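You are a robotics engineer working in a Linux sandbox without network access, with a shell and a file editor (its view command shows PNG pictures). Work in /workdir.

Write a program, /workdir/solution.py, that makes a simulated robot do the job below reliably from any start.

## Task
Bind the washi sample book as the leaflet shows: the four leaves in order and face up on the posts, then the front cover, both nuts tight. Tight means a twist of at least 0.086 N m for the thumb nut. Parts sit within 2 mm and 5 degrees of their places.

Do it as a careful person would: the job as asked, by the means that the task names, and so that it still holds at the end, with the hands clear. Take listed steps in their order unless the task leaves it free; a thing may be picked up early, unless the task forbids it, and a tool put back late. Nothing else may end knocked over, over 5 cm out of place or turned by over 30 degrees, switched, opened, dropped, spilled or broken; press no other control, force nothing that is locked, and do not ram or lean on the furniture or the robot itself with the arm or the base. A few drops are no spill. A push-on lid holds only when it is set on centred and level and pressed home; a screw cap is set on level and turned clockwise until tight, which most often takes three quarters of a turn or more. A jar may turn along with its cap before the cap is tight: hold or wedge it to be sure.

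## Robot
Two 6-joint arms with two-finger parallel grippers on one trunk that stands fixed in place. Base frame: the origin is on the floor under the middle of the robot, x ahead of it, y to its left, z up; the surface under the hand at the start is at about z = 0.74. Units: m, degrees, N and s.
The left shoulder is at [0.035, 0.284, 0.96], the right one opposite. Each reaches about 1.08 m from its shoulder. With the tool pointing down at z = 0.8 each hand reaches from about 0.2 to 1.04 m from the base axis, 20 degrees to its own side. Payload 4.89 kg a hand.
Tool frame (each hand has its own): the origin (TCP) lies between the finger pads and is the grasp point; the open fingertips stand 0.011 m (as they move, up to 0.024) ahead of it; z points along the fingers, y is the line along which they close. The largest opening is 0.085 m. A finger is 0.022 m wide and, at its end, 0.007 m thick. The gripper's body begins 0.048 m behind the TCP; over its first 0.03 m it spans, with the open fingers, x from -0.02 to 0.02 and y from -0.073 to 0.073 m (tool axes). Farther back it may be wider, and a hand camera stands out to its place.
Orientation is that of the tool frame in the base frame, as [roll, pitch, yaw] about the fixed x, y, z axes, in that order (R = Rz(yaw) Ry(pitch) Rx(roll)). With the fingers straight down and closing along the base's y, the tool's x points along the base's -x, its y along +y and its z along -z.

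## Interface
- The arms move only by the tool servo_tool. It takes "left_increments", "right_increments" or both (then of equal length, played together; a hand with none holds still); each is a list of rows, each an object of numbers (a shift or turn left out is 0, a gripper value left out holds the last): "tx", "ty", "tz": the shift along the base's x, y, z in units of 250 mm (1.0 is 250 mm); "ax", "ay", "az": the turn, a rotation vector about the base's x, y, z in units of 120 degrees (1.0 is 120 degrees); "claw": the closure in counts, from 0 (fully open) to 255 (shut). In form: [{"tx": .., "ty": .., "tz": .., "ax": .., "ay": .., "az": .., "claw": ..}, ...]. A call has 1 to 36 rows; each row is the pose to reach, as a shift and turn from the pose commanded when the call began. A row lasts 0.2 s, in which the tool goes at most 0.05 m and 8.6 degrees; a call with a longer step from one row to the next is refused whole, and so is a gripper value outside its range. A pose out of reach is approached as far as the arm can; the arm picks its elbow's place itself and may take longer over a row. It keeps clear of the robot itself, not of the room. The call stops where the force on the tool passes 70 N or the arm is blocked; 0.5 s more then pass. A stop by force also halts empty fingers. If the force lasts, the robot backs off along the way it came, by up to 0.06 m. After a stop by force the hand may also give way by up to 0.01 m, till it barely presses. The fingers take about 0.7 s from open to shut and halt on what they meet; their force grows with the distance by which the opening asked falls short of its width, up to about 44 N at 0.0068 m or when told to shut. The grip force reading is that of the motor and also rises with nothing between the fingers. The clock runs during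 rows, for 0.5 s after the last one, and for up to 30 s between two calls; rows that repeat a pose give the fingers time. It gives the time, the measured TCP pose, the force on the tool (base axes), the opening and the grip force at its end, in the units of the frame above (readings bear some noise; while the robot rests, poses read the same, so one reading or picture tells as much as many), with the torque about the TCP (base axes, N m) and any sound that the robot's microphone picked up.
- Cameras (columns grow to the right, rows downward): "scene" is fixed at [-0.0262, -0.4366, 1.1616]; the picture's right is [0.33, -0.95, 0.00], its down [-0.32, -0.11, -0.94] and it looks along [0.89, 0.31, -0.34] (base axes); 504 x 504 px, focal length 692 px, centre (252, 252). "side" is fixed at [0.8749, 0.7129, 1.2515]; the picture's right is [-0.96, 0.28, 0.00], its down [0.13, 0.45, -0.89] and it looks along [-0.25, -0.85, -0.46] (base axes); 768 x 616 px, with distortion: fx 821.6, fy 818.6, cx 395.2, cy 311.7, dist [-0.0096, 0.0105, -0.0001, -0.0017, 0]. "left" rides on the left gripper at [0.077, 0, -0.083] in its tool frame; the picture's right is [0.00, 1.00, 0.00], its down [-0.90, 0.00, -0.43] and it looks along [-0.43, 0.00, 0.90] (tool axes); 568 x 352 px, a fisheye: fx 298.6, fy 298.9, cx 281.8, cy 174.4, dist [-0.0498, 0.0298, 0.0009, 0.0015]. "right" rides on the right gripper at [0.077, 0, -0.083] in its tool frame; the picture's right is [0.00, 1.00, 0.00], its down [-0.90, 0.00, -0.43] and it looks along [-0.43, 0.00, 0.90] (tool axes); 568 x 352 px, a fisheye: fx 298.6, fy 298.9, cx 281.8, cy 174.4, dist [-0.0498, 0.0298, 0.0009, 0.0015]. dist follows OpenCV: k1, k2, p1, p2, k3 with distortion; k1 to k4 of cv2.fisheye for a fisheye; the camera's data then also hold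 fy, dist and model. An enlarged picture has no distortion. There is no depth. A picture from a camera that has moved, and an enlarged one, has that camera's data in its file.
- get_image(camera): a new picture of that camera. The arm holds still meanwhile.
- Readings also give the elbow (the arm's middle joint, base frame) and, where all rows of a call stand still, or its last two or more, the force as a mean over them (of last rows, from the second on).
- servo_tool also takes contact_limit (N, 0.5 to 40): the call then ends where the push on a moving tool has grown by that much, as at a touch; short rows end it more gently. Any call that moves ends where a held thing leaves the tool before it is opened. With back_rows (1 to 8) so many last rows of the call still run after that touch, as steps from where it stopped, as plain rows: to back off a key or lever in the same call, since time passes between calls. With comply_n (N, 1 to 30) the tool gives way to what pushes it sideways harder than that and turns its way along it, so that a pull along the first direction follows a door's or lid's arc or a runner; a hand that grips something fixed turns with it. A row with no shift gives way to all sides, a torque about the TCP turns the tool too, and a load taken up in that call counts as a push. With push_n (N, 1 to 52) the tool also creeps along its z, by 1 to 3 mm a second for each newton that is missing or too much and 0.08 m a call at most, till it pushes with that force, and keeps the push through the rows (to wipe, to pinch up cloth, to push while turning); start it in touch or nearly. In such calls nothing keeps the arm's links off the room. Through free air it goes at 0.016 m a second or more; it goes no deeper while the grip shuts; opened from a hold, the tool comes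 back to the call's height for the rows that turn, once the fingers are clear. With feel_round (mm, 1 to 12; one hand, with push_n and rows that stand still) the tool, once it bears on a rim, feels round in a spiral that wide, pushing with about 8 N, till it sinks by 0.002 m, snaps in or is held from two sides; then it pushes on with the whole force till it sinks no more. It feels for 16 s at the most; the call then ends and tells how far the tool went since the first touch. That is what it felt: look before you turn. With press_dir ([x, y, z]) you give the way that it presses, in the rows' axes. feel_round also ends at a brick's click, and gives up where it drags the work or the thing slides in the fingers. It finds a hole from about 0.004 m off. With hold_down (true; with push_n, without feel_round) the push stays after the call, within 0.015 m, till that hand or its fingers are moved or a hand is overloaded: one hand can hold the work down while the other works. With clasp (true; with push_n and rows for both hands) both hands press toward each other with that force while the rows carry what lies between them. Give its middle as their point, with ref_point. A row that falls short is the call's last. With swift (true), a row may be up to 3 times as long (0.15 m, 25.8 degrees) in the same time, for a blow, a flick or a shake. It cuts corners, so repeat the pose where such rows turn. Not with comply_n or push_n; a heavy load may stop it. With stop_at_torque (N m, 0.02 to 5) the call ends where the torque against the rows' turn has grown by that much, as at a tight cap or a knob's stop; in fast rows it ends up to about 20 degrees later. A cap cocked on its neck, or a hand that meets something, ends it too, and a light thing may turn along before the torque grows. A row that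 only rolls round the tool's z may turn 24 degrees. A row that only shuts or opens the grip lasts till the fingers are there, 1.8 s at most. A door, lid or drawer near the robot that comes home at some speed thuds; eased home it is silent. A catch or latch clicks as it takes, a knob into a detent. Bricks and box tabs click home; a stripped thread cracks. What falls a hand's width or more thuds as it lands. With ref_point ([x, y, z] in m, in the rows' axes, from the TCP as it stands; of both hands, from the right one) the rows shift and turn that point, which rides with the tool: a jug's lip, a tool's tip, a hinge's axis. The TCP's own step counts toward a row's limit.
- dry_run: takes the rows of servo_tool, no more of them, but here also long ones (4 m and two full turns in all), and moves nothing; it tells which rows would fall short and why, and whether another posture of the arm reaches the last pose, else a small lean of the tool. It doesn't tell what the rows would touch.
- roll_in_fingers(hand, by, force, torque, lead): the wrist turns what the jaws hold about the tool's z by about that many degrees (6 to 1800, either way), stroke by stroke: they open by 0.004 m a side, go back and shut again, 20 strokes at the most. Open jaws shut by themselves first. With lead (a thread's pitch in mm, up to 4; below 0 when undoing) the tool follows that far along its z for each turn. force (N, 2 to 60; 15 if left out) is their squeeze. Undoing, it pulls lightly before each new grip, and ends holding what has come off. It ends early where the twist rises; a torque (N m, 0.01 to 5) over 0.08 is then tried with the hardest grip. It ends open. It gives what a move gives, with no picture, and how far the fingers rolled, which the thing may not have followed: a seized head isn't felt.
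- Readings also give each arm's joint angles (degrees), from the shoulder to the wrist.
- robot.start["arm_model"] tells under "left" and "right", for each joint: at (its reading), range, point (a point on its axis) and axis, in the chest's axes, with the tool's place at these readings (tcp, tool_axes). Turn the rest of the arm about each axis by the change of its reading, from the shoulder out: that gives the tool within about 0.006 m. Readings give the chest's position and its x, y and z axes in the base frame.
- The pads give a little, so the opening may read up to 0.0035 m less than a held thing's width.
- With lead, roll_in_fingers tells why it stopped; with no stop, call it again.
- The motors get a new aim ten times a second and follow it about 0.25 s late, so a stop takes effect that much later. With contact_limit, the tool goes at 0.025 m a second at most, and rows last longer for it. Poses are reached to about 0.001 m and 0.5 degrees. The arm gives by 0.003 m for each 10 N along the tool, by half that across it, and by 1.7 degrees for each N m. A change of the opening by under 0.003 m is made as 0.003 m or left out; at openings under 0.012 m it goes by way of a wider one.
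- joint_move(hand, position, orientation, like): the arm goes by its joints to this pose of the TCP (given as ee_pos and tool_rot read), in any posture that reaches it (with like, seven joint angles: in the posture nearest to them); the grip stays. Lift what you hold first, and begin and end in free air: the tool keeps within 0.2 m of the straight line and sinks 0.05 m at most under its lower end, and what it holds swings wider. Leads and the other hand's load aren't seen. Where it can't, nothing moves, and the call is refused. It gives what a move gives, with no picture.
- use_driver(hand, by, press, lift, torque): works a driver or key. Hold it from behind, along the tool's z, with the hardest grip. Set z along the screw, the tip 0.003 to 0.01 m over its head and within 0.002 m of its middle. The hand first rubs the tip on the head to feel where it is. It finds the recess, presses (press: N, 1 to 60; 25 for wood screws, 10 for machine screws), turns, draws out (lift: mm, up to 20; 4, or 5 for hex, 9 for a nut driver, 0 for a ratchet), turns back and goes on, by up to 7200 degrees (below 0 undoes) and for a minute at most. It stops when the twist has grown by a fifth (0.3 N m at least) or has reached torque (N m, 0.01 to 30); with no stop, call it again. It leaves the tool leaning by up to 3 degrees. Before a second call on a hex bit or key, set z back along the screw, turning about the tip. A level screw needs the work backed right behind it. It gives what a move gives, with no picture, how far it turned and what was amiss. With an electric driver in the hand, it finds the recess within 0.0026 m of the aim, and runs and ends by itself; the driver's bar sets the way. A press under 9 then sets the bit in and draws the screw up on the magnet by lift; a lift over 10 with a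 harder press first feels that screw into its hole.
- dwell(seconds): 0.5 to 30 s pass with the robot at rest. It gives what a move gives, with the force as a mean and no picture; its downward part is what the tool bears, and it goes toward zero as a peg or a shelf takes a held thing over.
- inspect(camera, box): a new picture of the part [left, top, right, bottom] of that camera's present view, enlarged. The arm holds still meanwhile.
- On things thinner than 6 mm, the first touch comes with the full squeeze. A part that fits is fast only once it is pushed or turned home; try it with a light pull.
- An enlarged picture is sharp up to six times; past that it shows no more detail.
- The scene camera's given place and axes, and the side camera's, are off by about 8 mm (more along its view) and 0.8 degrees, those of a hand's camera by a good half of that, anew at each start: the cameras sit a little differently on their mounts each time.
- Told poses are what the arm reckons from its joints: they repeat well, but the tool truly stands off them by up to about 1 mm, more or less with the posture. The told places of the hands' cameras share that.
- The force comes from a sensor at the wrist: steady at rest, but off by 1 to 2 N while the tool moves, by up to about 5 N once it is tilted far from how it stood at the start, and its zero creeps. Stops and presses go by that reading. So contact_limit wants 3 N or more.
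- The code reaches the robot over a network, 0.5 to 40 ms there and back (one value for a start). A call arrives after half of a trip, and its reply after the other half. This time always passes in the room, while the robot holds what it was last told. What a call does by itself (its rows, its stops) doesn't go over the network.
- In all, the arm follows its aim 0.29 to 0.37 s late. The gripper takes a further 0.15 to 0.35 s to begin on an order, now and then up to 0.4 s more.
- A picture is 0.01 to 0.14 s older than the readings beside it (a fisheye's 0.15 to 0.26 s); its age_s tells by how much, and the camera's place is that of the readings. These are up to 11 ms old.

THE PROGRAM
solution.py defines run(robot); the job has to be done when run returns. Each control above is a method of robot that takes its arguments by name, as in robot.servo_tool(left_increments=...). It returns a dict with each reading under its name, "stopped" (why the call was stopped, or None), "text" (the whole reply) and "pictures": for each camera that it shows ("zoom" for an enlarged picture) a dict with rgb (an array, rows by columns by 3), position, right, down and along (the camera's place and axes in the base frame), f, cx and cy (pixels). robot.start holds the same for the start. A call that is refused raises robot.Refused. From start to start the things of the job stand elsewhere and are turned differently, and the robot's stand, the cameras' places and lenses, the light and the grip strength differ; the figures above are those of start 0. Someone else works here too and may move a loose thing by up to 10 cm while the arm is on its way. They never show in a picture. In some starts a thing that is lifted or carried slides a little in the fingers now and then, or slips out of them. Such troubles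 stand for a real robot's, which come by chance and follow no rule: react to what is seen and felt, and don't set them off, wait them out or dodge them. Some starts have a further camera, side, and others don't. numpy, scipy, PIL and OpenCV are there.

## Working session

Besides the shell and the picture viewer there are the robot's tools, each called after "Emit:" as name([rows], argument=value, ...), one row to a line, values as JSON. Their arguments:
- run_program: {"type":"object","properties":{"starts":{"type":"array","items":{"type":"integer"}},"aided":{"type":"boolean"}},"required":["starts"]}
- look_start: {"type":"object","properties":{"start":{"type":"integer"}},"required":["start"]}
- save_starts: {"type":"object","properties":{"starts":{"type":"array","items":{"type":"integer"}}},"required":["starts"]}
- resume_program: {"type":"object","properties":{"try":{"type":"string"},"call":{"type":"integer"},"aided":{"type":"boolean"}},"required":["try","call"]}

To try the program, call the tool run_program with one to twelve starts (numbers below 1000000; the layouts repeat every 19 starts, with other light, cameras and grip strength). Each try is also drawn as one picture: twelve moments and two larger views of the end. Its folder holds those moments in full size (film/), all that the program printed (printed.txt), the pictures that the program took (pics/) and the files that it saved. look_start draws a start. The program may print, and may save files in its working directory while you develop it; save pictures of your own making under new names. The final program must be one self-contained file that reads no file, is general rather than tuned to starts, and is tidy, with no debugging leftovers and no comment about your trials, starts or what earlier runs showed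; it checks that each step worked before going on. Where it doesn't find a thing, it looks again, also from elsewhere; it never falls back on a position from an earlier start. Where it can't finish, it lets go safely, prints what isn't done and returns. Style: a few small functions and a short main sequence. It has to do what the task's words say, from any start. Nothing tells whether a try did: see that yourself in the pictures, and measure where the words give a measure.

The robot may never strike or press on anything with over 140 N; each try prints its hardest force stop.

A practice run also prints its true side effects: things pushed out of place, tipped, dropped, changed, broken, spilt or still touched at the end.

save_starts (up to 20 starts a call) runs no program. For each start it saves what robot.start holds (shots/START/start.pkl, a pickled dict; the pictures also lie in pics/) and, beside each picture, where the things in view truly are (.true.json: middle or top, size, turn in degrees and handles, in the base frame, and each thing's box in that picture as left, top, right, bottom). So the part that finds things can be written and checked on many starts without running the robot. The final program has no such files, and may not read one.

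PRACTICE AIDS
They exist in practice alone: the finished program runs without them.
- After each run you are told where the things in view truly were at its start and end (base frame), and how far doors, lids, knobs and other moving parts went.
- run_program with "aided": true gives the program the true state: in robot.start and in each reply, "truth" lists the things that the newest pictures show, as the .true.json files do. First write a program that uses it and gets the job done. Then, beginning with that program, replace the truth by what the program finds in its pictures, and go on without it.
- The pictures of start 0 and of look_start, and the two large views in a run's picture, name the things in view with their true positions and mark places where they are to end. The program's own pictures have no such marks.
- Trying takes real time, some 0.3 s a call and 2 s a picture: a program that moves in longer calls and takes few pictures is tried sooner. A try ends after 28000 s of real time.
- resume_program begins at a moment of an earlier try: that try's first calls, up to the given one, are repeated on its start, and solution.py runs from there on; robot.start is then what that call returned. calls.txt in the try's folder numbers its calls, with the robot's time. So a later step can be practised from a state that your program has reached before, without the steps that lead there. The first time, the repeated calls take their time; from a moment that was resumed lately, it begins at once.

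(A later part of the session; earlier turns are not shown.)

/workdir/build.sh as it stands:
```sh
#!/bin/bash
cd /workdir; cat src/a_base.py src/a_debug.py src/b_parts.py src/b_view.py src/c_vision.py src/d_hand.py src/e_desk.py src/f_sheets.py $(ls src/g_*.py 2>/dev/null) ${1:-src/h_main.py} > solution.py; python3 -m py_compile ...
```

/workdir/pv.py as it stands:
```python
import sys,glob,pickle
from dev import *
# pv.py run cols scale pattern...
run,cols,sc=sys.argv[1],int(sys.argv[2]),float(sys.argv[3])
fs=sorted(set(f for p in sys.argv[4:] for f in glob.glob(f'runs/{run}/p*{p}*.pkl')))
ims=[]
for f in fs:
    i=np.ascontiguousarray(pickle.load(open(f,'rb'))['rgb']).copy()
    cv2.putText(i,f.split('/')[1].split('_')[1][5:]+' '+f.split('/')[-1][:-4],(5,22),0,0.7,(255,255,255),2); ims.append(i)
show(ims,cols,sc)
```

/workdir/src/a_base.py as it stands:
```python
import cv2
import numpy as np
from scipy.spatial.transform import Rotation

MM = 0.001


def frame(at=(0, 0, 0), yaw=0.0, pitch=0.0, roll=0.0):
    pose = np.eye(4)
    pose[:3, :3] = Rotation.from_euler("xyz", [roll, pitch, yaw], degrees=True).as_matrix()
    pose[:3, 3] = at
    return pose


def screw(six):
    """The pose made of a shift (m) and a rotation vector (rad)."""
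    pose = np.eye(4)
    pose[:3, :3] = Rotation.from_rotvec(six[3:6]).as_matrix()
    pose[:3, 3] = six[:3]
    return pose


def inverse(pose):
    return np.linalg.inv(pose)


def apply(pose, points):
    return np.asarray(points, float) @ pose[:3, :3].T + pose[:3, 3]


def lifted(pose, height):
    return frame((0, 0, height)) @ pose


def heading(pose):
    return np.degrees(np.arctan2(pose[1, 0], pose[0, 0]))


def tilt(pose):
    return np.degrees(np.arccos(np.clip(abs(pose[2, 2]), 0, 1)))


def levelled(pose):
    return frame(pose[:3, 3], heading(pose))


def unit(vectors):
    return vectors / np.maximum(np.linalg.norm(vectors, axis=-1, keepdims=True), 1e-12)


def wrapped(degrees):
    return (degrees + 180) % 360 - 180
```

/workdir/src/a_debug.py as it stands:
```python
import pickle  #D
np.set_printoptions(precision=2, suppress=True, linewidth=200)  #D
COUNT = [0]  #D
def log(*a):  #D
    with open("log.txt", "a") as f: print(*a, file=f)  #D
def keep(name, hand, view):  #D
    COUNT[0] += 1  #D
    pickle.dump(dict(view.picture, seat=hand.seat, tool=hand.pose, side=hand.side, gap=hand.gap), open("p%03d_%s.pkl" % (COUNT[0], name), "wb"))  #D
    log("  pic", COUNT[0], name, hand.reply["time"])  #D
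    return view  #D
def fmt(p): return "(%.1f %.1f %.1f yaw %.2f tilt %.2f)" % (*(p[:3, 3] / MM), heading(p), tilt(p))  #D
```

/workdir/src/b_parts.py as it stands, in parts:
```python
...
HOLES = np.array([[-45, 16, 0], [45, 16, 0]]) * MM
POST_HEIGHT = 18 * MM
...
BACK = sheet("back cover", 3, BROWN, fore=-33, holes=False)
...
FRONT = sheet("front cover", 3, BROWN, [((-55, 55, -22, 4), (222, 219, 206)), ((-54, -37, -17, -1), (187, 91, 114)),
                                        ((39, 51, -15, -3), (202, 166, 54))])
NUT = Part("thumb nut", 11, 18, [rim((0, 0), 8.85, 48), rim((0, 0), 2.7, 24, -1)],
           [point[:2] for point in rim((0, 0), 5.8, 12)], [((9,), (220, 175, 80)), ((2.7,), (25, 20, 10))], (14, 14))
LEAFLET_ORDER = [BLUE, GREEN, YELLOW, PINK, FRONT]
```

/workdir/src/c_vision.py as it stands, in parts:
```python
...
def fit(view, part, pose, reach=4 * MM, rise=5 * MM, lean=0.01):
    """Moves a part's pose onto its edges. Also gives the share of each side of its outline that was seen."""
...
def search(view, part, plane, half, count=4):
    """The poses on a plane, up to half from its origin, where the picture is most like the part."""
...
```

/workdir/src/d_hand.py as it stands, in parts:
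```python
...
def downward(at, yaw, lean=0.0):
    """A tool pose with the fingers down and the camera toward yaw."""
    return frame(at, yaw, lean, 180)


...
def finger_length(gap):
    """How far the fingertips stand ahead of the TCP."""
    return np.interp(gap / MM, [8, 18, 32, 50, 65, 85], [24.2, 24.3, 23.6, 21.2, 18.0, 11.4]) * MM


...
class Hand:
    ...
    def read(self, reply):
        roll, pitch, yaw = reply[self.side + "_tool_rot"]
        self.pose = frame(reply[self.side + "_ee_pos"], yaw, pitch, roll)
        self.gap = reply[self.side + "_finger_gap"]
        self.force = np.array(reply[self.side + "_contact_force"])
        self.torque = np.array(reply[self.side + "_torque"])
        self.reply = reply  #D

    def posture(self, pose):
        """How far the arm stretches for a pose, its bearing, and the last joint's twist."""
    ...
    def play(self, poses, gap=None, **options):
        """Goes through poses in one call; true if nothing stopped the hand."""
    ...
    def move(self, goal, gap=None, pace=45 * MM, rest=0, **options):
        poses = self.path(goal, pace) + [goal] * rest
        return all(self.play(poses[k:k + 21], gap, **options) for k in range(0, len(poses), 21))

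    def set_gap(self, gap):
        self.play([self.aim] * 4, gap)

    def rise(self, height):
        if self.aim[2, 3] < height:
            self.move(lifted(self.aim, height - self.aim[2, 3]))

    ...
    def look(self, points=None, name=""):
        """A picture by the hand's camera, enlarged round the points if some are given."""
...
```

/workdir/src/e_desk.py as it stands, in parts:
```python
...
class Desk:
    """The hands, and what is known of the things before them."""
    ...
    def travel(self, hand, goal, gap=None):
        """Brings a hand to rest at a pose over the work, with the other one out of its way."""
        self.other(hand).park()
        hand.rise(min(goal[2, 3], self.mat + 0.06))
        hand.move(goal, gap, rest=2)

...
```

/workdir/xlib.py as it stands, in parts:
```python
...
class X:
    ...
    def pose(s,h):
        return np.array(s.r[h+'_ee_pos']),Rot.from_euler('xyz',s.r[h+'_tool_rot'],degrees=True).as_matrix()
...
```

```bash
cd /workdir && tail -8 runs/006_start1/calls.txt; cat > xr.py <<'E'
def resumed(robot):
    import glob
    for s in ('left','right'):
        robot.start.setdefault("pictures",{})[s]=robot.get_image(camera=s)["pictures"][s]
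    desk=Desk(robot)
    desk.hands['left'].seat=screw(np.r_[np.array([-2.94,0.16,-1.24])*MM,np.radians([0.12,0.06,0.04])])
    desk.hands['right'].seat=screw(np.r_[np.array([-3.19,3.0,-11.04])*MM,np.radians([0.03,0.09,0.05])])
    desk.book=frame((0.6865,0.0435,0.7515),-109.0); desk.mat=0.7485; desk.bound=[BACK,*LEAFLET_ORDER]
    return desk
def st(h,tag): log(tag,h.reply['time'],fmt(h.pose),'F',h.force,'T',h.torque,'gap',h.gap,h.reply[h.side+'_grip_force'])
E
cat xr.py > x2.py; cat >> x2.py <<'E'
def run(robot):
    desk=resumed(robot); h=desk.hands['right']
    g=frame((0.502,-0.029,desk.mat+.011))
    yaw=heading(desk.book)+270   # camera toward the spine side... 
    yaw=161
    T=downward(g[:3,3],yaw)
    desk.travel(h,lifted(T@frame((-.065,0,0)),.05),40*MM)
    v=h.look(apply(g,NUT.points*1.5),'nut')
    p=search(v,NUT,g,.02,1)[0]
    p,sh=fit(v,NUT,p,rise=1e-6,lean=1e-6); log('nut',fmt(p),sh)
    q,sh=fit(v,NUT,p,lean=1e-6); log('nut free',fmt(q),sh)
    G=downward((*p[:2,3],desk.mat+3*MM+finger_length(18*MM)),yaw)
    h.move(lifted(G,.02),30*MM,rest=2)
    v=h.look(apply(p,NUT.points*1.5),'nut2'); q,sh=fit(v,NUT,p,lean=1e-6); log('nut obl',fmt(q),sh)
    h.move(G,pace=4*MM,rest=1); h.set_gap(14.5*MM); st(h,'grip')
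    held=inverse(h.pose)@p
    h.move(lifted(G,.03),pace=8*MM,rest=2)
    v=h.look(apply(h.pose@held,NUT.points*1.8),'inhand'); q,sh=fit(v,NUT,h.pose@held,lean=.03); log('in hand',fmt(held),fmt(inverse(h.pose)@q),sh)
    post=apply(desk.book,HOLES[0]+[0,0,POST_HEIGHT])
    P=downward(post+[0,0,11*MM+held[2,3]],yaw)
    h.move(lifted(P@frame((-.06,0,0)),.02),rest=2)
    v=h.look(apply(lifted(desk.book,.011),FRONT.points),'book'); q,sh=fit(v,FRONT,lifted(desk.book,.011),lean=1e-4); log('front',fmt(q),sh)
    post=apply(levelled(q),HOLES[0]+[0,0,7*MM]); log('post',post/MM)
    v=h.look(apply(frame(post),NUT.points),'post')
    P=downward(post+[0,0,11*MM+held[2,3]],yaw)
    h.move(lifted(P@frame((-.016,0,0)),.004),rest=2)
    v=h.look(np.r_[apply(frame(post),NUT.points),apply(h.pose@held,NUT.points)],'both')
    h.move(lifted(P,.004),rest=2)
    v=h.look(np.r_[apply(frame(post),NUT.points),apply(h.pose@held,NUT.points)],'over'); st(h,'over')
    log('P',fmt(P))
    h.move(lifted(P,-.006),pace=1*MM,contact_limit=3); st(h,'down')
    h.move(h.aim,rest=2); st(h,'rest')
    v=h.look(np.r_[apply(frame(post),NUT.points),apply(h.pose@held,NUT.points)],'down')
    r=robot.roll_in_fingers(hand='right',by=360,lead=0.8,torque=0.12); log(r['text']); log({k:v for k,v in r.items() if k not in('text','pictures')})
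    h.read(r); h.aim=h.pose; st(h,'rolled')
    h.move(h.aim,rest=2)
    v=h.look(np.r_[apply(frame(post),NUT.points*2),apply(h.pose@held,NUT.points)],'rolled')
E
./build.sh x2.py
```

```text
126 210.3 s inspect
127 213.2 s servo_tool
128 213.2 s inspect
129 215.1 s servo_tool
130 217.4 s servo_tool
131 217.4 s inspect
132 218.3 s servo_tool
133 221.9 s servo_tool
675 solution.py
```

Emit:
resume_program(try="006_start1", call=133)

```text
start 1: the program ran to its end; ended at 277 s after 23 calls; force stops 0; side effects: none; picture: runs/008_start1/film.png
truly, at the start (base frame, m): back cover middle [0.682, 0.044, 0.758], turned -109.0 degrees; blue sample leaf middle [0.857, 0.178, 0.763], turned -133.0 degrees; green sample leaf middle [0.612, -0.186, 0.763], turned -138.0 degrees; yellow sample leaf middle [0.92, 0.114, 0.763], turned -137.0 degrees; pink sample leaf middle [0.793, 0.241, 0.763], turned -132.0 degrees; front cover middle [0.552, -0.125, 0.763], turned -133.0 degrees; thumb nut middle [0.502, -0.029, 0.753], turned -131.0 degrees; thumb nut middle [0.459, -0.086, 0.753], turned -31.0 degrees; sample book leaflet middle [0.832, -0.239, 0.873], turned -135.0 degrees; short leaf rest middle [0.583, -0.157, 0.755], turned -135.0 degrees; long leaf rest middle [0.86, 0.175, 0.755], turned -135.0 degrees; black work mat middle [0.679, 0.051, 0.744], turned -135.0 degrees
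truly, at the end (base frame, m): back cover middle [0.683, 0.045, 0.758], turned -110.0 degrees; blue sample leaf middle [0.683, 0.046, 0.752], turned -110.0 degrees; green sample leaf middle [0.683, 0.046, 0.754], turned -110.0 degrees; yellow sample leaf middle [0.683, 0.046, 0.756], turned -110.0 degrees; pink sample leaf middle [0.683, 0.046, 0.758], turned -110.0 degrees; front cover middle [0.686, 0.044, 0.76], turned -110.0 degrees; thumb nut middle [0.717, 0.081, 0.771], turned -127.0 degrees; thumb nut middle [0.459, -0.086, 0.753], turned -31.0 degrees; black work mat middle [0.679, 0.051, 0.744], turned -135.0 degrees; long leaf rest middle [0.86, 0.175, 0.755], turned -135.0 degrees; short leaf rest middle [0.583, -0.157, 0.755], turned -135.0 degrees; sample book leaflet middle [0.832, -0.239, 0.873], turned -135.0 degrees
```

```bash
cd /workdir && cat runs/008_start1/log.txt | cut -c1-1200; python3 pv.py 008_start1 5 0.7 _
```

```text
  pic 1 nut 225.6
nut (502.6 -28.7 759.5 yaw 3.36 tilt 0.00) [0.6 1. ]
nut free (502.3 -28.6 762.6 yaw 3.36 tilt 0.00) [1. 1.]
  pic 2 nut2 227.8
nut obl (500.9 -28.3 762.2 yaw 3.36 tilt 0.00) [0.75 1.  ]
grip 232.6 (502.7 -28.8 775.4 yaw 161.00 tilt 0.14) F [-0.3 -0.6  0.4] T [ 0.11 -0.05  0.03] gap 0.0175 18.6
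  pic 3 inhand 235.1
in hand (0.1 0.1 15.9 yaw 157.64 tilt 0.14) (1.2 -0.3 14.5 yaw 157.60 tilt 0.76) [0.4  0.42]
  pic 4 book 238.2
front (686.3 44.1 762.8 yaw -109.84 tilt 0.00) [1.   0.88 1.   1.   0.83 0.5 ]
post [716.63  81.04 769.77]
  pic 5 post 238.2
  pic 6 both 240.3
  pic 7 over 241.7
over 241.7 (717.4 81.1 800.7 yaw 161.00 tilt 0.14) F [-0.4 -1.1 -0.3] T [ 0.14 -0.07  0.03] gap 0.0175 18.3
P (716.6 81.0 796.7 yaw 161.00 tilt 0.00)
   STOP right 244.7 stopped in row 13 (right hand): the force on the tool changed by as much as was asked; the commanded pose now lies on the row's line, as far along as the tool got off [ 0.27 -0.14  3.53] F [-0.3 -0.1  0.5]
down 244.7 (716.9 80.9 794.2 yaw 161.00 tilt 0.20) F [-0.3 -0.1  0.5] T [ 0.   -0.04  0.02] gap 0.0175 18.8
rest 246.0 (716.9 80.9 794.2 yaw 161.00 tilt 0.22) F [-0.4 -0.1  0.3] T [ 0.01 -0.05  0.03] gap 0.0175 18.6
  pic 8 down 246.0
time: 275.9
left_ee_pos: [0.4193, 0.4004, 1.0203]
left_tool_rot: [179.9, 0.0, 179.8]
left_contact_force: [0.3, 0.4, -0.1]
left_mean force: [0.2, 0.37, -0.06]
left_torque: [-0.05, 0.03, 0.0]
left_finger_gap: 0.0621
left_grip_force: 0.1
left_joint angles: [-18.7, -20.1, 0.0, 124.4, 104.4, 90.1, -18.9]
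left_elbow: [-0.076, 0.3669, 1.3589]
right_ee_pos: [0.7176, 0.0802, 0.7941]
right_tool_rot: [179.7, 0.3, 160.8]
right_contact_force: [-1.1, -0.5, -0.6]
right_mean force: [-0.88, -0.37, -0.72]
right_torque: [0.06, -0.15, 0.02]
right_finger_gap: 0.0275
right_grip_force: 0.1
right_joint angles: [27.9, 56.6, 0.0, 57.2, 114.3, 90.0, 47.1]
right_elbow: [0.3699, -0.248, 1.1939]
chest position: [0.0002, -0.0001, 0.9601]
chest axes: [[1.0, 0.0, 0.0], [0.0, 1.0, 0.0], [0.0, 0.0, 1.0]]
fingers rolled: 360.0
strokes: 4
{'stopped': None, 'time': 275.9, 'left_ee_pos': [0.4193, 0.4004, 1.0203], 'left_tool_rot': [179.9, 0.0, 179.8], 'left_contact_force': [0.3, 0.4, -0.1], 'left_mean force': [0.2, 0.37, -0.06], 'left_torque': [-0.05, 0.03, 0.0], 'left_finger_gap': 0.0621, 'left_grip_force': 0.1, 'left_joint angles': [-18.7, -20.1, 0.0, 124.4, 104.4, 90.1, -18.9], 'left_elbow': [-0.076, 0.3669, 1.3589], 'right_ee_pos': [0.7176, 0.0802, 0.7941], 'right_tool_rot': [179.7, 0.3, 160.8], 'right_contact_force': [-1.1, -0.5, -0.6], 'right_mean force': [-0.88, -0.37, -0.72], 'right_torque': [0.06, -0.15, 0.02], 'right_finger_gap': 0.0275, 'right_grip_force': 0.1, 'right_joint angles': [27.9, 56.6, 0.0, 57.2, 114.3, 90.0, 47.1], 'right_elbow': [0.3699, -0.248, 1.1939], 'chest position': [0.0002, -0.0001, 0.9601], 'chest axes': [[1.0, 0.0, 0.0], [0.0, 1.0, 0.0], [0.0, 0.0, 1.0]], 'fingers rolled': 360.0, 'strokes': 4}
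rolled 275.9 (717.6 80.2 794.1 yaw 160.80 tilt 0.42) F [-1.1 -0.5 -0.6] T [ 0.06 -0.15  0.02] gap 0.0275 0.1
  pic 9 rolled 277.2
```

View /workdir/v/m.png

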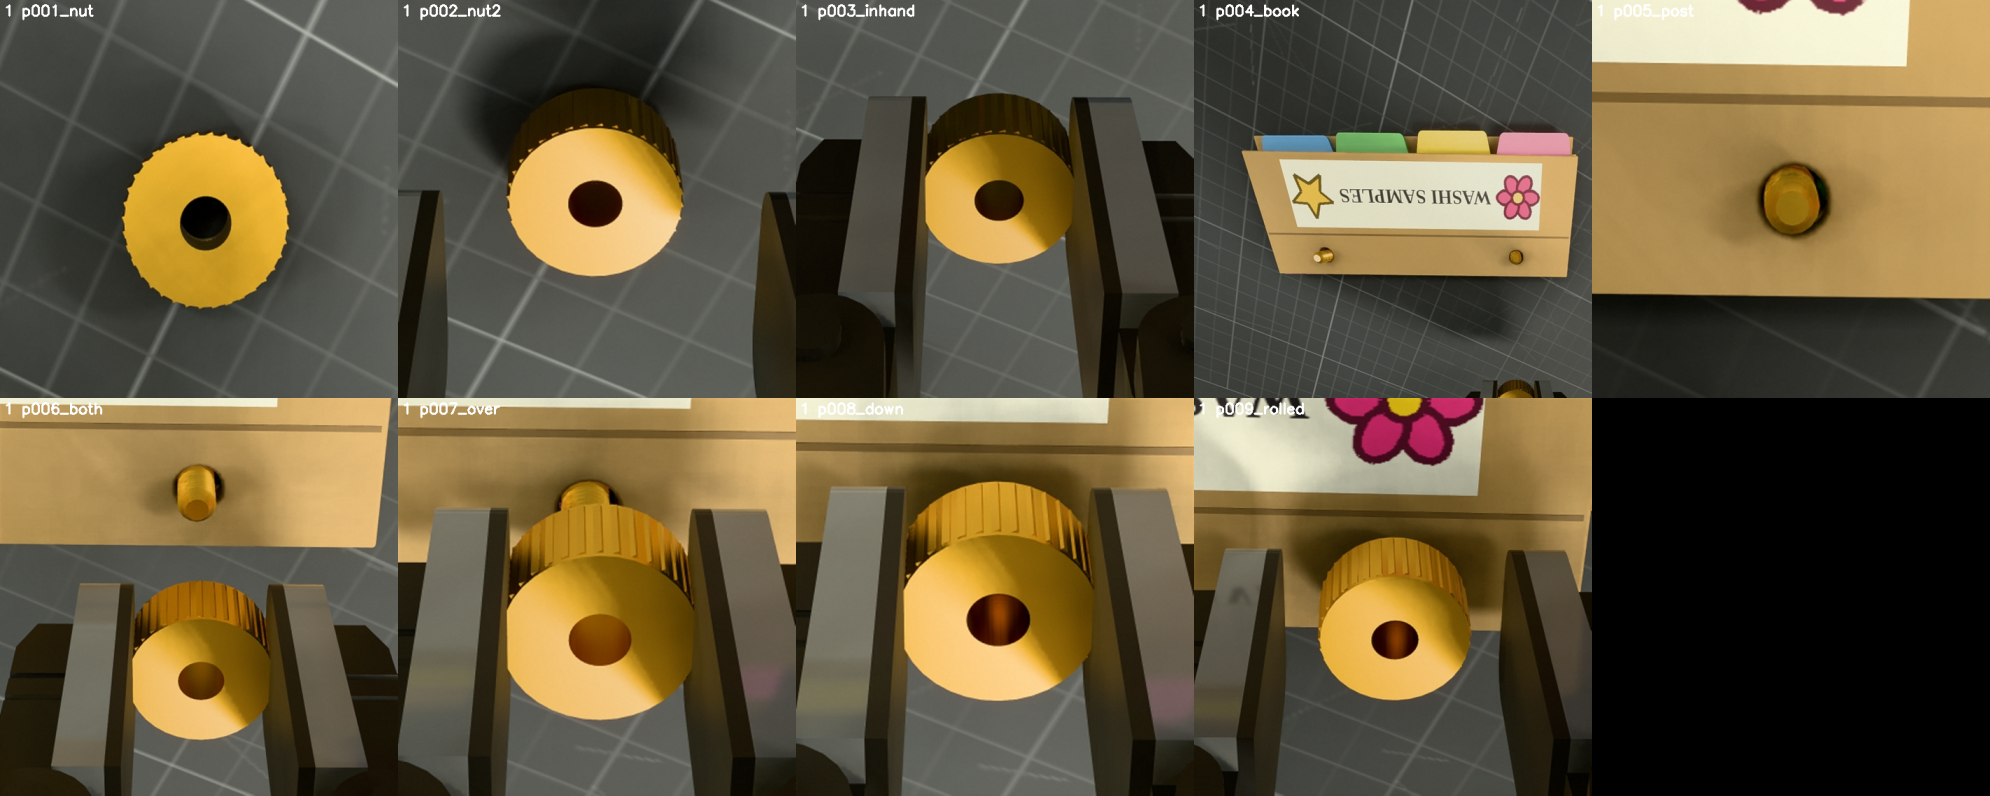

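```bash
cd /workdir && tail -4 runs/008_start1/calls.txt; cat xr.py > x2.py; cat >> x2.py <<'E'
def run(robot):
    desk=resumed(robot); h=desk.hands['right']
    for k in range(8):
        r=robot.roll_in_fingers(hand='right',by=360,lead=0.8,torque=0.12); log(r['text'][r['text'].index('fingers rolled'):].replace('\n',' | '),r['stopped'],[l for l in r['text'].split('\n') if 'sound' in l])
        h.read(r); h.aim=h.pose; st(h,'rolled')
        h.move(h.aim,rest=2)
        v=h.look(apply(h.pose@frame((0,0,.02)),NUT.points*3),'rolled')
        if r['fingers rolled']<350: log(r['text']); break
E
./build.sh x2.py
```

```text
153 246.0 s inspect
154 275.9 s roll_in_fingers
155 277.2 s servo_tool
156 277.2 s inspect
646 solution.py
```

Emit:
resume_program(try="008_start1", call=156)

```text
start 1: the program ran to its end; ended at 526 s after 26 calls; force stops 0; side effects: none; picture: runs/009_start1/film.png
truly, at the start (base frame, m): back cover middle [0.682, 0.044, 0.758], turned -109.0 degrees; blue sample leaf middle [0.857, 0.178, 0.763], turned -133.0 degrees; green sample leaf middle [0.612, -0.186, 0.763], turned -138.0 degrees; yellow sample leaf middle [0.92, 0.114, 0.763], turned -137.0 degrees; pink sample leaf middle [0.793, 0.241, 0.763], turned -132.0 degrees; front cover middle [0.552, -0.125, 0.763], turned -133.0 degrees; thumb nut middle [0.502, -0.029, 0.753], turned -131.0 degrees; thumb nut middle [0.459, -0.086, 0.753], turned -31.0 degrees; sample book leaflet middle [0.832, -0.239, 0.873], turned -135.0 degrees; short leaf rest middle [0.583, -0.157, 0.755], turned -135.0 degrees; long leaf rest middle [0.86, 0.175, 0.755], turned -135.0 degrees; black work mat middle [0.679, 0.051, 0.744], turned -135.0 degrees
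truly, at the end (base frame, m): back cover middle [0.686, 0.04, 0.758], turned -106.0 degrees; blue sample leaf middle [0.686, 0.041, 0.752], turned -105.0 degrees; green sample leaf middle [0.686, 0.041, 0.754], turned -106.0 degrees; yellow sample leaf middle [0.685, 0.041, 0.756], turned -106.0 degrees; pink sample leaf middle [0.686, 0.041, 0.758], turned -106.0 degrees; front cover middle [0.689, 0.04, 0.76], turned -106.0 degrees; thumb nut middle [0.717, 0.078, 0.767], turned -122.0 degrees; thumb nut middle [0.459, -0.086, 0.753], turned -31.0 degrees; black work mat middle [0.679, 0.051, 0.744], turned -135.0 degrees; long leaf rest middle [0.863, 0.177, 0.755], turned -137.0 degrees; short leaf rest middle [0.583, -0.157, 0.755], turned -135.0 degrees; sample book leaflet middle [0.832, -0.239, 0.873], turned -135.0 degrees
```

```bash
cd /workdir && cat runs/009_start1/log.txt | cut -c1-600; python3 pv.py 009_start1 4 0.7 _
```

```text
fingers rolled: 360.0 | strokes: 4 None []
rolled 306.5 (717.6 78.8 794.1 yaw 161.20 tilt 0.72) F [-0.6 -0.3 -0.3] T [ 0.03 -0.06  0.03] gap 0.0275 0.1
  pic 1 rolled 307.8
fingers rolled: 360.0 | strokes: 4 None []
rolled 338.4 (718.0 79.0 794.1 yaw 161.00 tilt 0.89) F [-0.4 -0.3 -0.2] T [ 0.04 -0.03  0.04] gap 0.0275 0.1
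  pic 2 rolled 339.6
fingers rolled: 360.0 | strokes: 4 None []
rolled 369.0 (718.2 78.4 792.4 yaw 161.70 tilt 1.12) F [-0.7  0.5 -0.2] T [-0.07 -0.08  0.02] gap 0.0275 0.1
  pic 3 rolled 370.3
fingers rolled: 360.0 | strokes: 4 None []
rolled 400.0 (718.1 78.7 791.9 yaw 161.60 tilt 1.13) F [-0.6 -0.2 -0.1] T [ 0.04 -0.07  0.02] gap 0.0275 0.1
  pic 4 rolled 401.2
fingers rolled: 360.0 | strokes: 4 None []
rolled 431.2 (718.1 78.0 791.8 yaw 161.40 tilt 1.39) F [-0.3 -0.3  0. ] T [ 0.04 -0.03  0.03] gap 0.0265 0.1
  pic 5 rolled 432.5
fingers rolled: 360.0 | strokes: 4 None []
rolled 462.5 (719.4 77.3 791.7 yaw 161.60 tilt 1.36) F [-0.4  0.2 -0.4] T [-0.03 -0.05  0.02] gap 0.0275 0.0
  pic 6 rolled 463.8
fingers rolled: 360.0 | strokes: 4 None []
rolled 494.2 (720.5 76.9 792.2 yaw 161.50 tilt 1.56) F [-0.6  0.2 -0.1] T [-0.04 -0.08  0.03] gap 0.0265 0.1
  pic 7 rolled 495.5
fingers rolled: 360.0 | strokes: 4 None []
rolled 525.1 (720.0 76.7 792.7 yaw 161.60 tilt 1.70) F [-0.8 -0.2  0.2] T [ 0.04 -0.1   0.01] gap 0.0275 0.1
  pic 8 rolled 526.4
```

View /workdir/v/m.png

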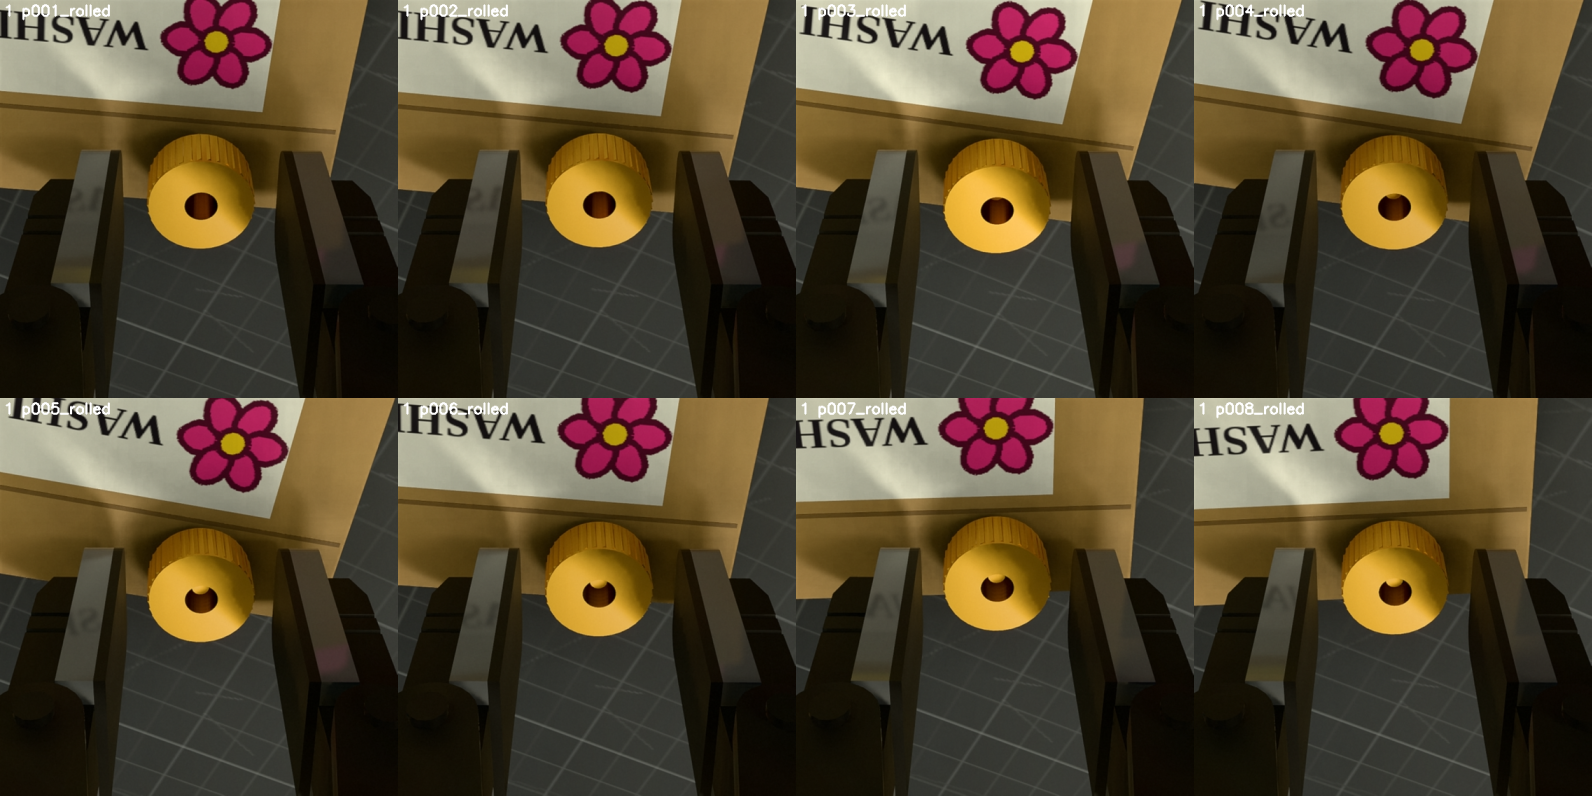

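```bash
cd /workdir && cat xr.py > x2.py; cat >> x2.py <<'E'
def rollto(h,deg,step,**o):
    n=int(np.ceil(abs(deg)/step))
    a=h.aim
    return h.play([a@frame(yaw=deg*k/n) for k in range(1,n+1)],**o)
def run(robot):
    desk=resumed(robot); h=desk.hands['right']
    c=np.array([0.7172,0.0808]); tot=0
    def back(): 
        b=h.posture(h.aim)[1]
        h.move(downward((*c,h.pose[2,3]),b+180+85),rest=1)
    for k in range(7):
        back()
        h.set_gap(12*MM); st(h,'grip')
        h.play([h.aim]*4,push_n=12); st(h,'push')
        ok=rollto(h,170,22,push_n=12,stop_at_torque=0.06); st(h,'turn'); tot+=170
        if not ok: log(h.reply['text'][-400:]); break
        h.play([h.aim]*3,27*MM); st(h,'open')
    for k in range(0): pass
    v=h.look(apply(h.pose@frame((0,0,.02)),NUT.points*3),'rolled')
E
./build.sh x2.py
```

```text
657 solution.py
```

Emit:
resume_program(try="008_start1", call=156)

```text
start 1: the program ran to its end; ended at 300 s after 12 calls; force stops 0; side effects: sb front is still touched; sb nut0 is still touched; picture: runs/010_start1/film.png
truly, at the start (base frame, m): back cover middle [0.682, 0.044, 0.758], turned -109.0 degrees; blue sample leaf middle [0.857, 0.178, 0.763], turned -133.0 degrees; green sample leaf middle [0.612, -0.186, 0.763], turned -138.0 degrees; yellow sample leaf middle [0.92, 0.114, 0.763], turned -137.0 degrees; pink sample leaf middle [0.793, 0.241, 0.763], turned -132.0 degrees; front cover middle [0.552, -0.125, 0.763], turned -133.0 degrees; thumb nut middle [0.502, -0.029, 0.753], turned -131.0 degrees; thumb nut middle [0.459, -0.086, 0.753], turned -31.0 degrees; sample book leaflet middle [0.832, -0.239, 0.873], turned -135.0 degrees; short leaf rest middle [0.583, -0.157, 0.755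], turned -135.0 degrees; long leaf rest middle [0.86, 0.175, 0.755], turned -135.0 degrees; black work mat middle [0.679, 0.051, 0.744], turned -135.0 degrees
truly, at the end (base frame, m): back cover middle [0.682, 0.046, 0.758], turned -111.0 degrees; blue sample leaf middle [0.682, 0.047, 0.752], turned -111.0 degrees; green sample leaf middle [0.682, 0.047, 0.754], turned -112.0 degrees; yellow sample leaf middle [0.682, 0.047, 0.756], turned -111.0 degrees; pink sample leaf middle [0.683, 0.047, 0.758], turned -111.0 degrees; front cover middle [0.686, 0.045, 0.76], turned -111.0 degrees; thumb nut middle [0.717, 0.081, 0.771], turned -6.0 degrees; thumb nut middle [0.459, -0.086, 0.753], turned -31.0 degrees; black work mat middle [0.679, 0.051, 0.744], turned -135.0 degrees; long leaf rest middle [0.86, 0.175, 0.755], turned -135.0 degrees; short leaf rest middle [0.583, -0.157, 0.755], turned -135.0 degrees; sample book leaflet middle [0.832, -0.239, 0.873], turned -135.0 degrees
```

```bash
cd /workdir && cat runs/010_start1/log.txt | cut -c1-400; tail -3 runs/010_start1/calls.txt
```

```text
grip 284.2 (717.3 80.5 793.5 yaw -67.20 tilt 0.14) F [-0.7 -0.3 -0.1] T [ 0.04 -0.1   0.03] gap 0.0181 33.8
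push 285.7 (717.7 80.7 793.2 yaw -67.20 tilt 0.20) F [-3.4 -2.1 12.8] T [0.   0.   0.01] gap 0.0181 34.0
turn 288.0 (717.9 81.1 792.5 yaw 123.30 tilt 0.61) F [-2.1 -0.7 12.3] T [-0.02 -0.07  0.03] gap 0.0181 34.2
open 290.1 (717.9 81.1 792.7 yaw 123.20 tilt 0.71) F [-1.  -0.4 -0.1] T [ 0.04 -0.13  0.02] gap 0.0281 0.1
   STOP right 295.0 None off [-0.56 -0.03 -6.78] F [-0.6 -0.5 -0.1]
grip 297.1 (717.0 80.6 786.5 yaw -82.80 tilt 0.22) F [-0.8 -0.3 -0.5] T [ 0.04 -0.11  0.02] gap 0.0175 27.1
push 298.6 (717.0 80.6 786.2 yaw -82.80 tilt 0.30) F [-1.9 -0.6 11.8] T [ 0.03 -0.04  0.04] gap 0.0175 27.7
   STOP right 300.1 stopped in row 5 (right hand): the torque grew by the amount asked; the commanded pose is now the measured one off [-0.1  0.1  0. ] F [-0.8 -0.2  0.4]
turn 300.1 (716.9 80.7 786.2 yaw -151.80 tilt 0.22) F [-0.8 -0.2  0.4] T [ 0.07 -0.11  0.04] gap 0.0175 27.5
_grip_force: 27.5
right_joint angles: [28.0, 57.3, 0.0, 57.0, 114.4, 90.2, -0.1]
right_elbow: [0.372, -0.2459, 1.1891]
right joints allow a turn about the tool's z of: [170.0, -170.0]
chest position: [0.0002, -0.0001, 0.9601]
chest axes: [[1.0, 0.0, 0.0], [0.0, 1.0, 0.0], [0.0, 0.0, 1.0]]
stopped in row 5 (right hand): the torque grew by the amount asked; the commanded pose is now the measured one
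  pic 1 rolled 300.1
166 298.6 s servo_tool
167 300.1 s servo_tool
168 300.1 s inspect
```

```bash
cd /workdir && cat xr.py > x2.py; cat >> x2.py <<'E'
def rollto(h,deg,step,lead=0.8*MM,**o):
    n=int(np.ceil(abs(deg)/step))
    a=h.aim
    return h.play([a@frame((0,0,lead*deg*k/n/360),yaw=deg*k/n) for k in range(1,n+1)],**o)
def run(robot):
    desk=resumed(robot); h=desk.hands['right']
    c=np.array([0.7172,0.0808]); tot=0; z=h.pose[2,3]
    for k in range(9):
        b=h.posture(h.aim)[1]
        h.move(downward((*c,z),b+180+85),rest=1)
        h.set_gap(14*MM); st(h,'grip')
        h.move(lifted(h.aim,-4*MM),pace=2*MM,rest=1); st(h,'push')
        ok=rollto(h,170,6,stop_at_torque=0.05); st(h,'turn'); tot+=170; z-=0.8*MM*170/360
        if not ok: log(tot); break
        h.move(lifted(h.aim,4*MM)); st(h,'unpush')
        h.set_gap(27*MM)
    v=h.look(apply(h.pose@frame((0,0,.02)),NUT.points*3),'rolled')
E
./build.sh x2.py
```

```text
655 solution.py
```

Emit:
resume_program(try="008_start1", call=156)

```text
start 1: the program ran to its end; ended at 465 s after 65 calls; force stops 0; side effects: none; picture: runs/011_start1/film.png
truly, at the start (base frame, m): back cover middle [0.682, 0.044, 0.758], turned -109.0 degrees; blue sample leaf middle [0.857, 0.178, 0.763], turned -133.0 degrees; green sample leaf middle [0.612, -0.186, 0.763], turned -138.0 degrees; yellow sample leaf middle [0.92, 0.114, 0.763], turned -137.0 degrees; pink sample leaf middle [0.793, 0.241, 0.763], turned -132.0 degrees; front cover middle [0.552, -0.125, 0.763], turned -133.0 degrees; thumb nut middle [0.502, -0.029, 0.753], turned -131.0 degrees; thumb nut middle [0.459, -0.086, 0.753], turned -31.0 degrees; sample book leaflet middle [0.832, -0.239, 0.873], turned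 -135.0 degrees; short leaf rest middle [0.583, -0.157, 0.755], turned -135.0 degrees; long leaf rest middle [0.86, 0.175, 0.755], turned -135.0 degrees; black work mat middle [0.679, 0.051, 0.744], turned -135.0 degrees
truly, at the end (base frame, m): back cover middle [0.681, 0.047, 0.758], turned -112.0 degrees; blue sample leaf middle [0.681, 0.048, 0.752], turned -112.0 degrees; green sample leaf middle [0.681, 0.047, 0.754], turned -113.0 degrees; yellow sample leaf middle [0.681, 0.048, 0.756], turned -112.0 degrees; pink sample leaf middle [0.681, 0.047, 0.758], turned -112.0 degrees; front cover middle [0.684, 0.046, 0.761], turned -113.0 degrees; thumb nut middle [0.716, 0.081, 0.768], turned 158.0 degrees; thumb nut middle [0.459, -0.086, 0.753], turned -31.0 degrees; black work mat middle [0.679, 0.051, 0.744], turned -135.0 degrees; long leaf rest middle [0.86, 0.175, 0.755], turned -135.0 degrees; short leaf rest middle [0.583, -0.157, 0.755], turned -135.0 degrees; sample book leaflet middle [0.832, -0.239, 0.873], turned -135.0 degrees
```

```bash
cd /workdir && cat runs/011_start1/log.txt | cut -c1-400; tail -3 runs/011_start1/calls.txt
```

```text
grip 283.6 (717.3 80.5 793.5 yaw -67.20 tilt 0.14) F [-0.7 -0.1 -0.1] T [ 0.03 -0.12  0.02] gap 0.0181 18.9
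push 285.7 (717.5 80.6 793.3 yaw -67.20 tilt 0.14) F [-2.  -1.2  7.4] T [ 0.01 -0.04  0.02] gap 0.0181 18.4
turn 292.2 (717.8 81.1 792.6 yaw 123.00 tilt 0.22) F [-1.9 -1.4  5.9] T [ 0.05 -0.06  0.04] gap 0.0181 18.7
unpush 293.0 (717.0 80.2 792.8 yaw 123.00 tilt 0.32) F [-0.7 -0.2  0.3] T [ 0.06 -0.11  0.02] gap 0.0181 18.9
grip 303.4 (717.2 80.7 793.1 yaw -67.10 tilt 0.36) F [-0.3 -0.2  0. ] T [ 0.02 -0.06  0.02] gap 0.0175 19.2
push 305.4 (717.3 80.7 793.0 yaw -67.10 tilt 0.45) F [-2.  -1.   7.5] T [-0.02 -0.03  0.01] gap 0.0175 18.8
turn 313.9 (717.8 80.6 791.8 yaw 123.10 tilt 0.22) F [-1.5 -1.5  5.9] T [ 0.03 -0.04  0.03] gap 0.0173 18.0
unpush 314.8 (717.2 80.3 792.4 yaw 123.10 tilt 0.14) F [-0.3 -0.4 -0.6] T [ 0.09 -0.05  0.03] gap 0.0173 18.4
grip 324.9 (716.9 80.3 793.3 yaw -67.10 tilt 0.22) F [ 0.  -0.5 -0.2] T [0.07 0.01 0.03] gap 0.0181 18.6
push 327.0 (717.1 80.4 793.1 yaw -67.10 tilt 0.28) F [-1.3 -1.5  7.4] T [0.08 0.05 0.04] gap 0.0181 18.3
turn 334.7 (717.7 81.9 792.3 yaw 123.00 tilt 0.28) F [-0.3  0.1  7.3] T [ 0.06 -0.1   0.03] gap 0.0181 18.6
unpush 335.6 (716.9 81.4 792.2 yaw 123.00 tilt 0.28) F [0.5 0.4 0.4] T [ 0.09 -0.11  0.03] gap 0.0181 18.3
grip 346.1 (717.0 81.0 792.3 yaw -67.20 tilt 0.22) F [-0.4 -0.2  0.1] T [ 0.02 -0.04  0.02] gap 0.0181 19.5
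push 348.1 (717.3 81.1 792.1 yaw -67.20 tilt 0.28) F [-1.9 -1.3  7.6] T [0.03 0.01 0.01] gap 0.0181 19.1
turn 356.2 (717.7 80.7 791.3 yaw 123.20 tilt 0.30) F [-0.3  0.7  5.5] T [-0.04 -0.11  0.04] gap 0.0175 19.1
unpush 357.1 (717.7 80.7 791.7 yaw 123.20 tilt 0.10) F [-0.6  0.2 -0.1] T [-0.01 -0.1   0.01] gap 0.0175 19.1
grip 367.6 (717.2 80.9 792.2 yaw -66.90 tilt 0.22) F [-0.5 -0.1 -0.4] T [ 0.01 -0.03  0.02] gap 0.0175 19.4
push 369.7 (717.5 81.0 792.0 yaw -66.90 tilt 0.32) F [-1.9 -1.1  7.4] T [ 0.   -0.01  0.04] gap 0.0175 19.7
turn 376.2 (717.4 80.9 790.9 yaw 123.20 tilt 0.20) F [0.5 0.7 5.8] T [-0.04 -0.03  0.03] gap 0.0175 19.3
unpush 377.2 (716.8 80.3 791.5 yaw 123.10 tilt 0.22) F [-0.4  0.  -0.2] T [ 0.01 -0.06  0.02] gap 0.0175 19.4
grip 387.5 (716.9 81.2 791.4 yaw -67.20 tilt 0.30) F [-0.5  0.   0.1] T [ 0.01 -0.04  0.01] gap 0.0181 19.1
push 389.6 (717.1 81.3 791.2 yaw -67.10 tilt 0.32) F [-1.9 -1.1  7.4] T [-0.01 -0.01  0.01] gap 0.0181 18.8
turn 400.1 (717.7 80.7 790.5 yaw 123.10 tilt 0.14) F [-1.6 -1.2  5.7] T [-0.05 -0.02  0.03] gap 0.0181 19.5
unpush 401.0 (716.8 80.2 790.9 yaw 123.00 tilt 0.14) F [-0.3 -0.1  0. ] T [ 0.03 -0.06  0.02] gap 0.0181 19.2
grip 411.5 (717.4 81.0 790.9 yaw -67.20 tilt 0.20) F [-0.6 -0.3 -0.3] T [ 0.04 -0.06  0.03] gap 0.0181 18.5
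push 413.6 (717.6 81.1 790.8 yaw -67.20 tilt 0.20) F [-1.5 -0.9  5.4] T [ 0.01 -0.02  0.02] gap 0.0181 18.8
turn 420.1 (717.3 81.3 789.6 yaw 123.00 tilt 0.20) F [0.3 0.5 5.6] T [ 0.02 -0.07  0.04] gap 0.0175 18.1
unpush 421.0 (717.2 81.2 789.9 yaw 122.90 tilt 0.00) F [-0.6 -0.3  0. ] T [ 0.05 -0.1   0.02] gap 0.0175 18.3
grip 431.1 (717.3 80.7 790.8 yaw -67.00 tilt 0.20) F [-0.4 -0.5  0.1] T [ 0.06 -0.03  0.03] gap 0.0181 18.9
push 433.2 (717.5 80.8 790.6 yaw -66.90 tilt 0.22) F [-2.  -1.2  7.5] T [ 0.02 -0.02  0.04] gap 0.0181 18.3
turn 439.6 (717.7 81.0 790.0 yaw 123.00 tilt 0.28) F [-1.7 -0.8  5.4] T [-0.01 -0.06  0.04] gap 0.0175 19.0
unpush 440.7 (716.9 80.3 790.1 yaw 123.00 tilt 0.36) F [-0.6  0.  -0.5] T [ 0.02 -0.09  0.02] gap 0.0175 19.2
grip 450.8 (717.2 80.8 790.6 yaw -67.10 tilt 0.50) F [-0.2 -0.2  0. ] T [ 0.04 -0.03  0.02] gap 0.0181 19.3
push 452.9 (717.4 81.0 790.6 yaw -67.10 tilt 0.50) F [-1.9 -1.2  7.8] T [ 0.02 -0.02  0.01] gap 0.0181 18.9
turn 462.6 (717.5 80.9 789.3 yaw 123.20 tilt 0.22) F [-1.4 -1.1  6.5] T [-0.03 -0.02  0.05] gap 0.0181 18.7
unpush 463.4 (717.0 80.5 789.8 yaw 123.10 tilt 0.22) F [-0.2 -0.5  0. ] T [ 0.08 -0.03  0.03] gap 0.0181 18.9
  pic 1 rolled 465.3
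219 463.4 s servo_tool
220 465.3 s servo_tool
221 465.3 s inspect
```

```bash
cd /workdir && cat xr.py > x2.py; cat >> x2.py <<'E'
def rollto(h,deg,step,lead=0.8*MM,rest=0,**o):
    n=int(np.ceil(abs(deg)/step))
    a=h.aim
    return h.play([a@frame((0,0,lead*deg*min(k,n)/n/360),yaw=deg*min(k,n)/n) for k in range(1,n+1+rest)],**o)
def run(robot):
    desk=resumed(robot); h=desk.hands['right']
    c=np.array([0.7172,0.0808]); tot=0; z=h.pose[2,3]
    b=h.posture(h.aim)[1]
    h.move(downward((*c,z),b+180+160),rest=1)
    h.set_gap(8*MM); st(h,'grip')
    h.move(lifted(h.aim,-8*MM),pace=2*MM,rest=1); st(h,'push')
    for k in range(60):
        rollto(h,5,5,rest=1); st(h,'turn %d'%(5*k+5))
        t=h.reply['text']
        if 'sound' in t or 'heard' in t or 'crack' in t: log(t[-300:])
    h.move(lifted(h.aim,8*MM)); st(h,'unpush')
    h.set_gap(27*MM)
    v=h.look(apply(h.pose@frame((0,0,.02)),NUT.points*3),'rolled')
    h.rise(0.85)
E
./build.sh x2.py
```

```text
657 solution.py
```

Emit:
resume_program(try="011_start1", call=221)

```text
start 1: the program ran to its end; ended at 548 s after 70 calls; force stops 0; side effects: none; picture: runs/012_start1/film.png
truly, at the start (base frame, m): back cover middle [0.682, 0.044, 0.758], turned -109.0 degrees; blue sample leaf middle [0.857, 0.178, 0.763], turned -133.0 degrees; green sample leaf middle [0.612, -0.186, 0.763], turned -138.0 degrees; yellow sample leaf middle [0.92, 0.114, 0.763], turned -137.0 degrees; pink sample leaf middle [0.793, 0.241, 0.763], turned -132.0 degrees; front cover middle [0.552, -0.125, 0.763], turned -133.0 degrees; thumb nut middle [0.502, -0.029, 0.753], turned -131.0 degrees; thumb nut middle [0.459, -0.086, 0.753], turned -31.0 degrees; sample book leaflet middle [0.832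, -0.239, 0.873], turned -135.0 degrees; short leaf rest middle [0.583, -0.157, 0.755], turned -135.0 degrees; long leaf rest middle [0.86, 0.175, 0.755], turned -135.0 degrees; black work mat middle [0.679, 0.051, 0.744], turned -135.0 degrees
truly, at the end (base frame, m): back cover middle [0.68, 0.052, 0.758], turned -116.0 degrees; blue sample leaf middle [0.68, 0.053, 0.752], turned -116.0 degrees; green sample leaf middle [0.68, 0.052, 0.754], turned -117.0 degrees; yellow sample leaf middle [0.68, 0.053, 0.756], turned -116.0 degrees; pink sample leaf middle [0.68, 0.052, 0.758], turned -116.0 degrees; front cover middle [0.683, 0.051, 0.76], turned -117.0 degrees; thumb nut middle [0.718, 0.083, 0.767], turned -116.0 degrees; thumb nut middle [0.459, -0.086, 0.753], turned -31.0 degrees; black work mat middle [0.679, 0.051, 0.744], turned -135.0 degrees; long leaf rest middle [0.86, 0.175, 0.755], turned -135.0 degrees; short leaf rest middle [0.583, -0.157, 0.755], turned -135.0 degrees; sample book leaflet middle [0.832, -0.239, 0.873], turned -135.0 degrees
```

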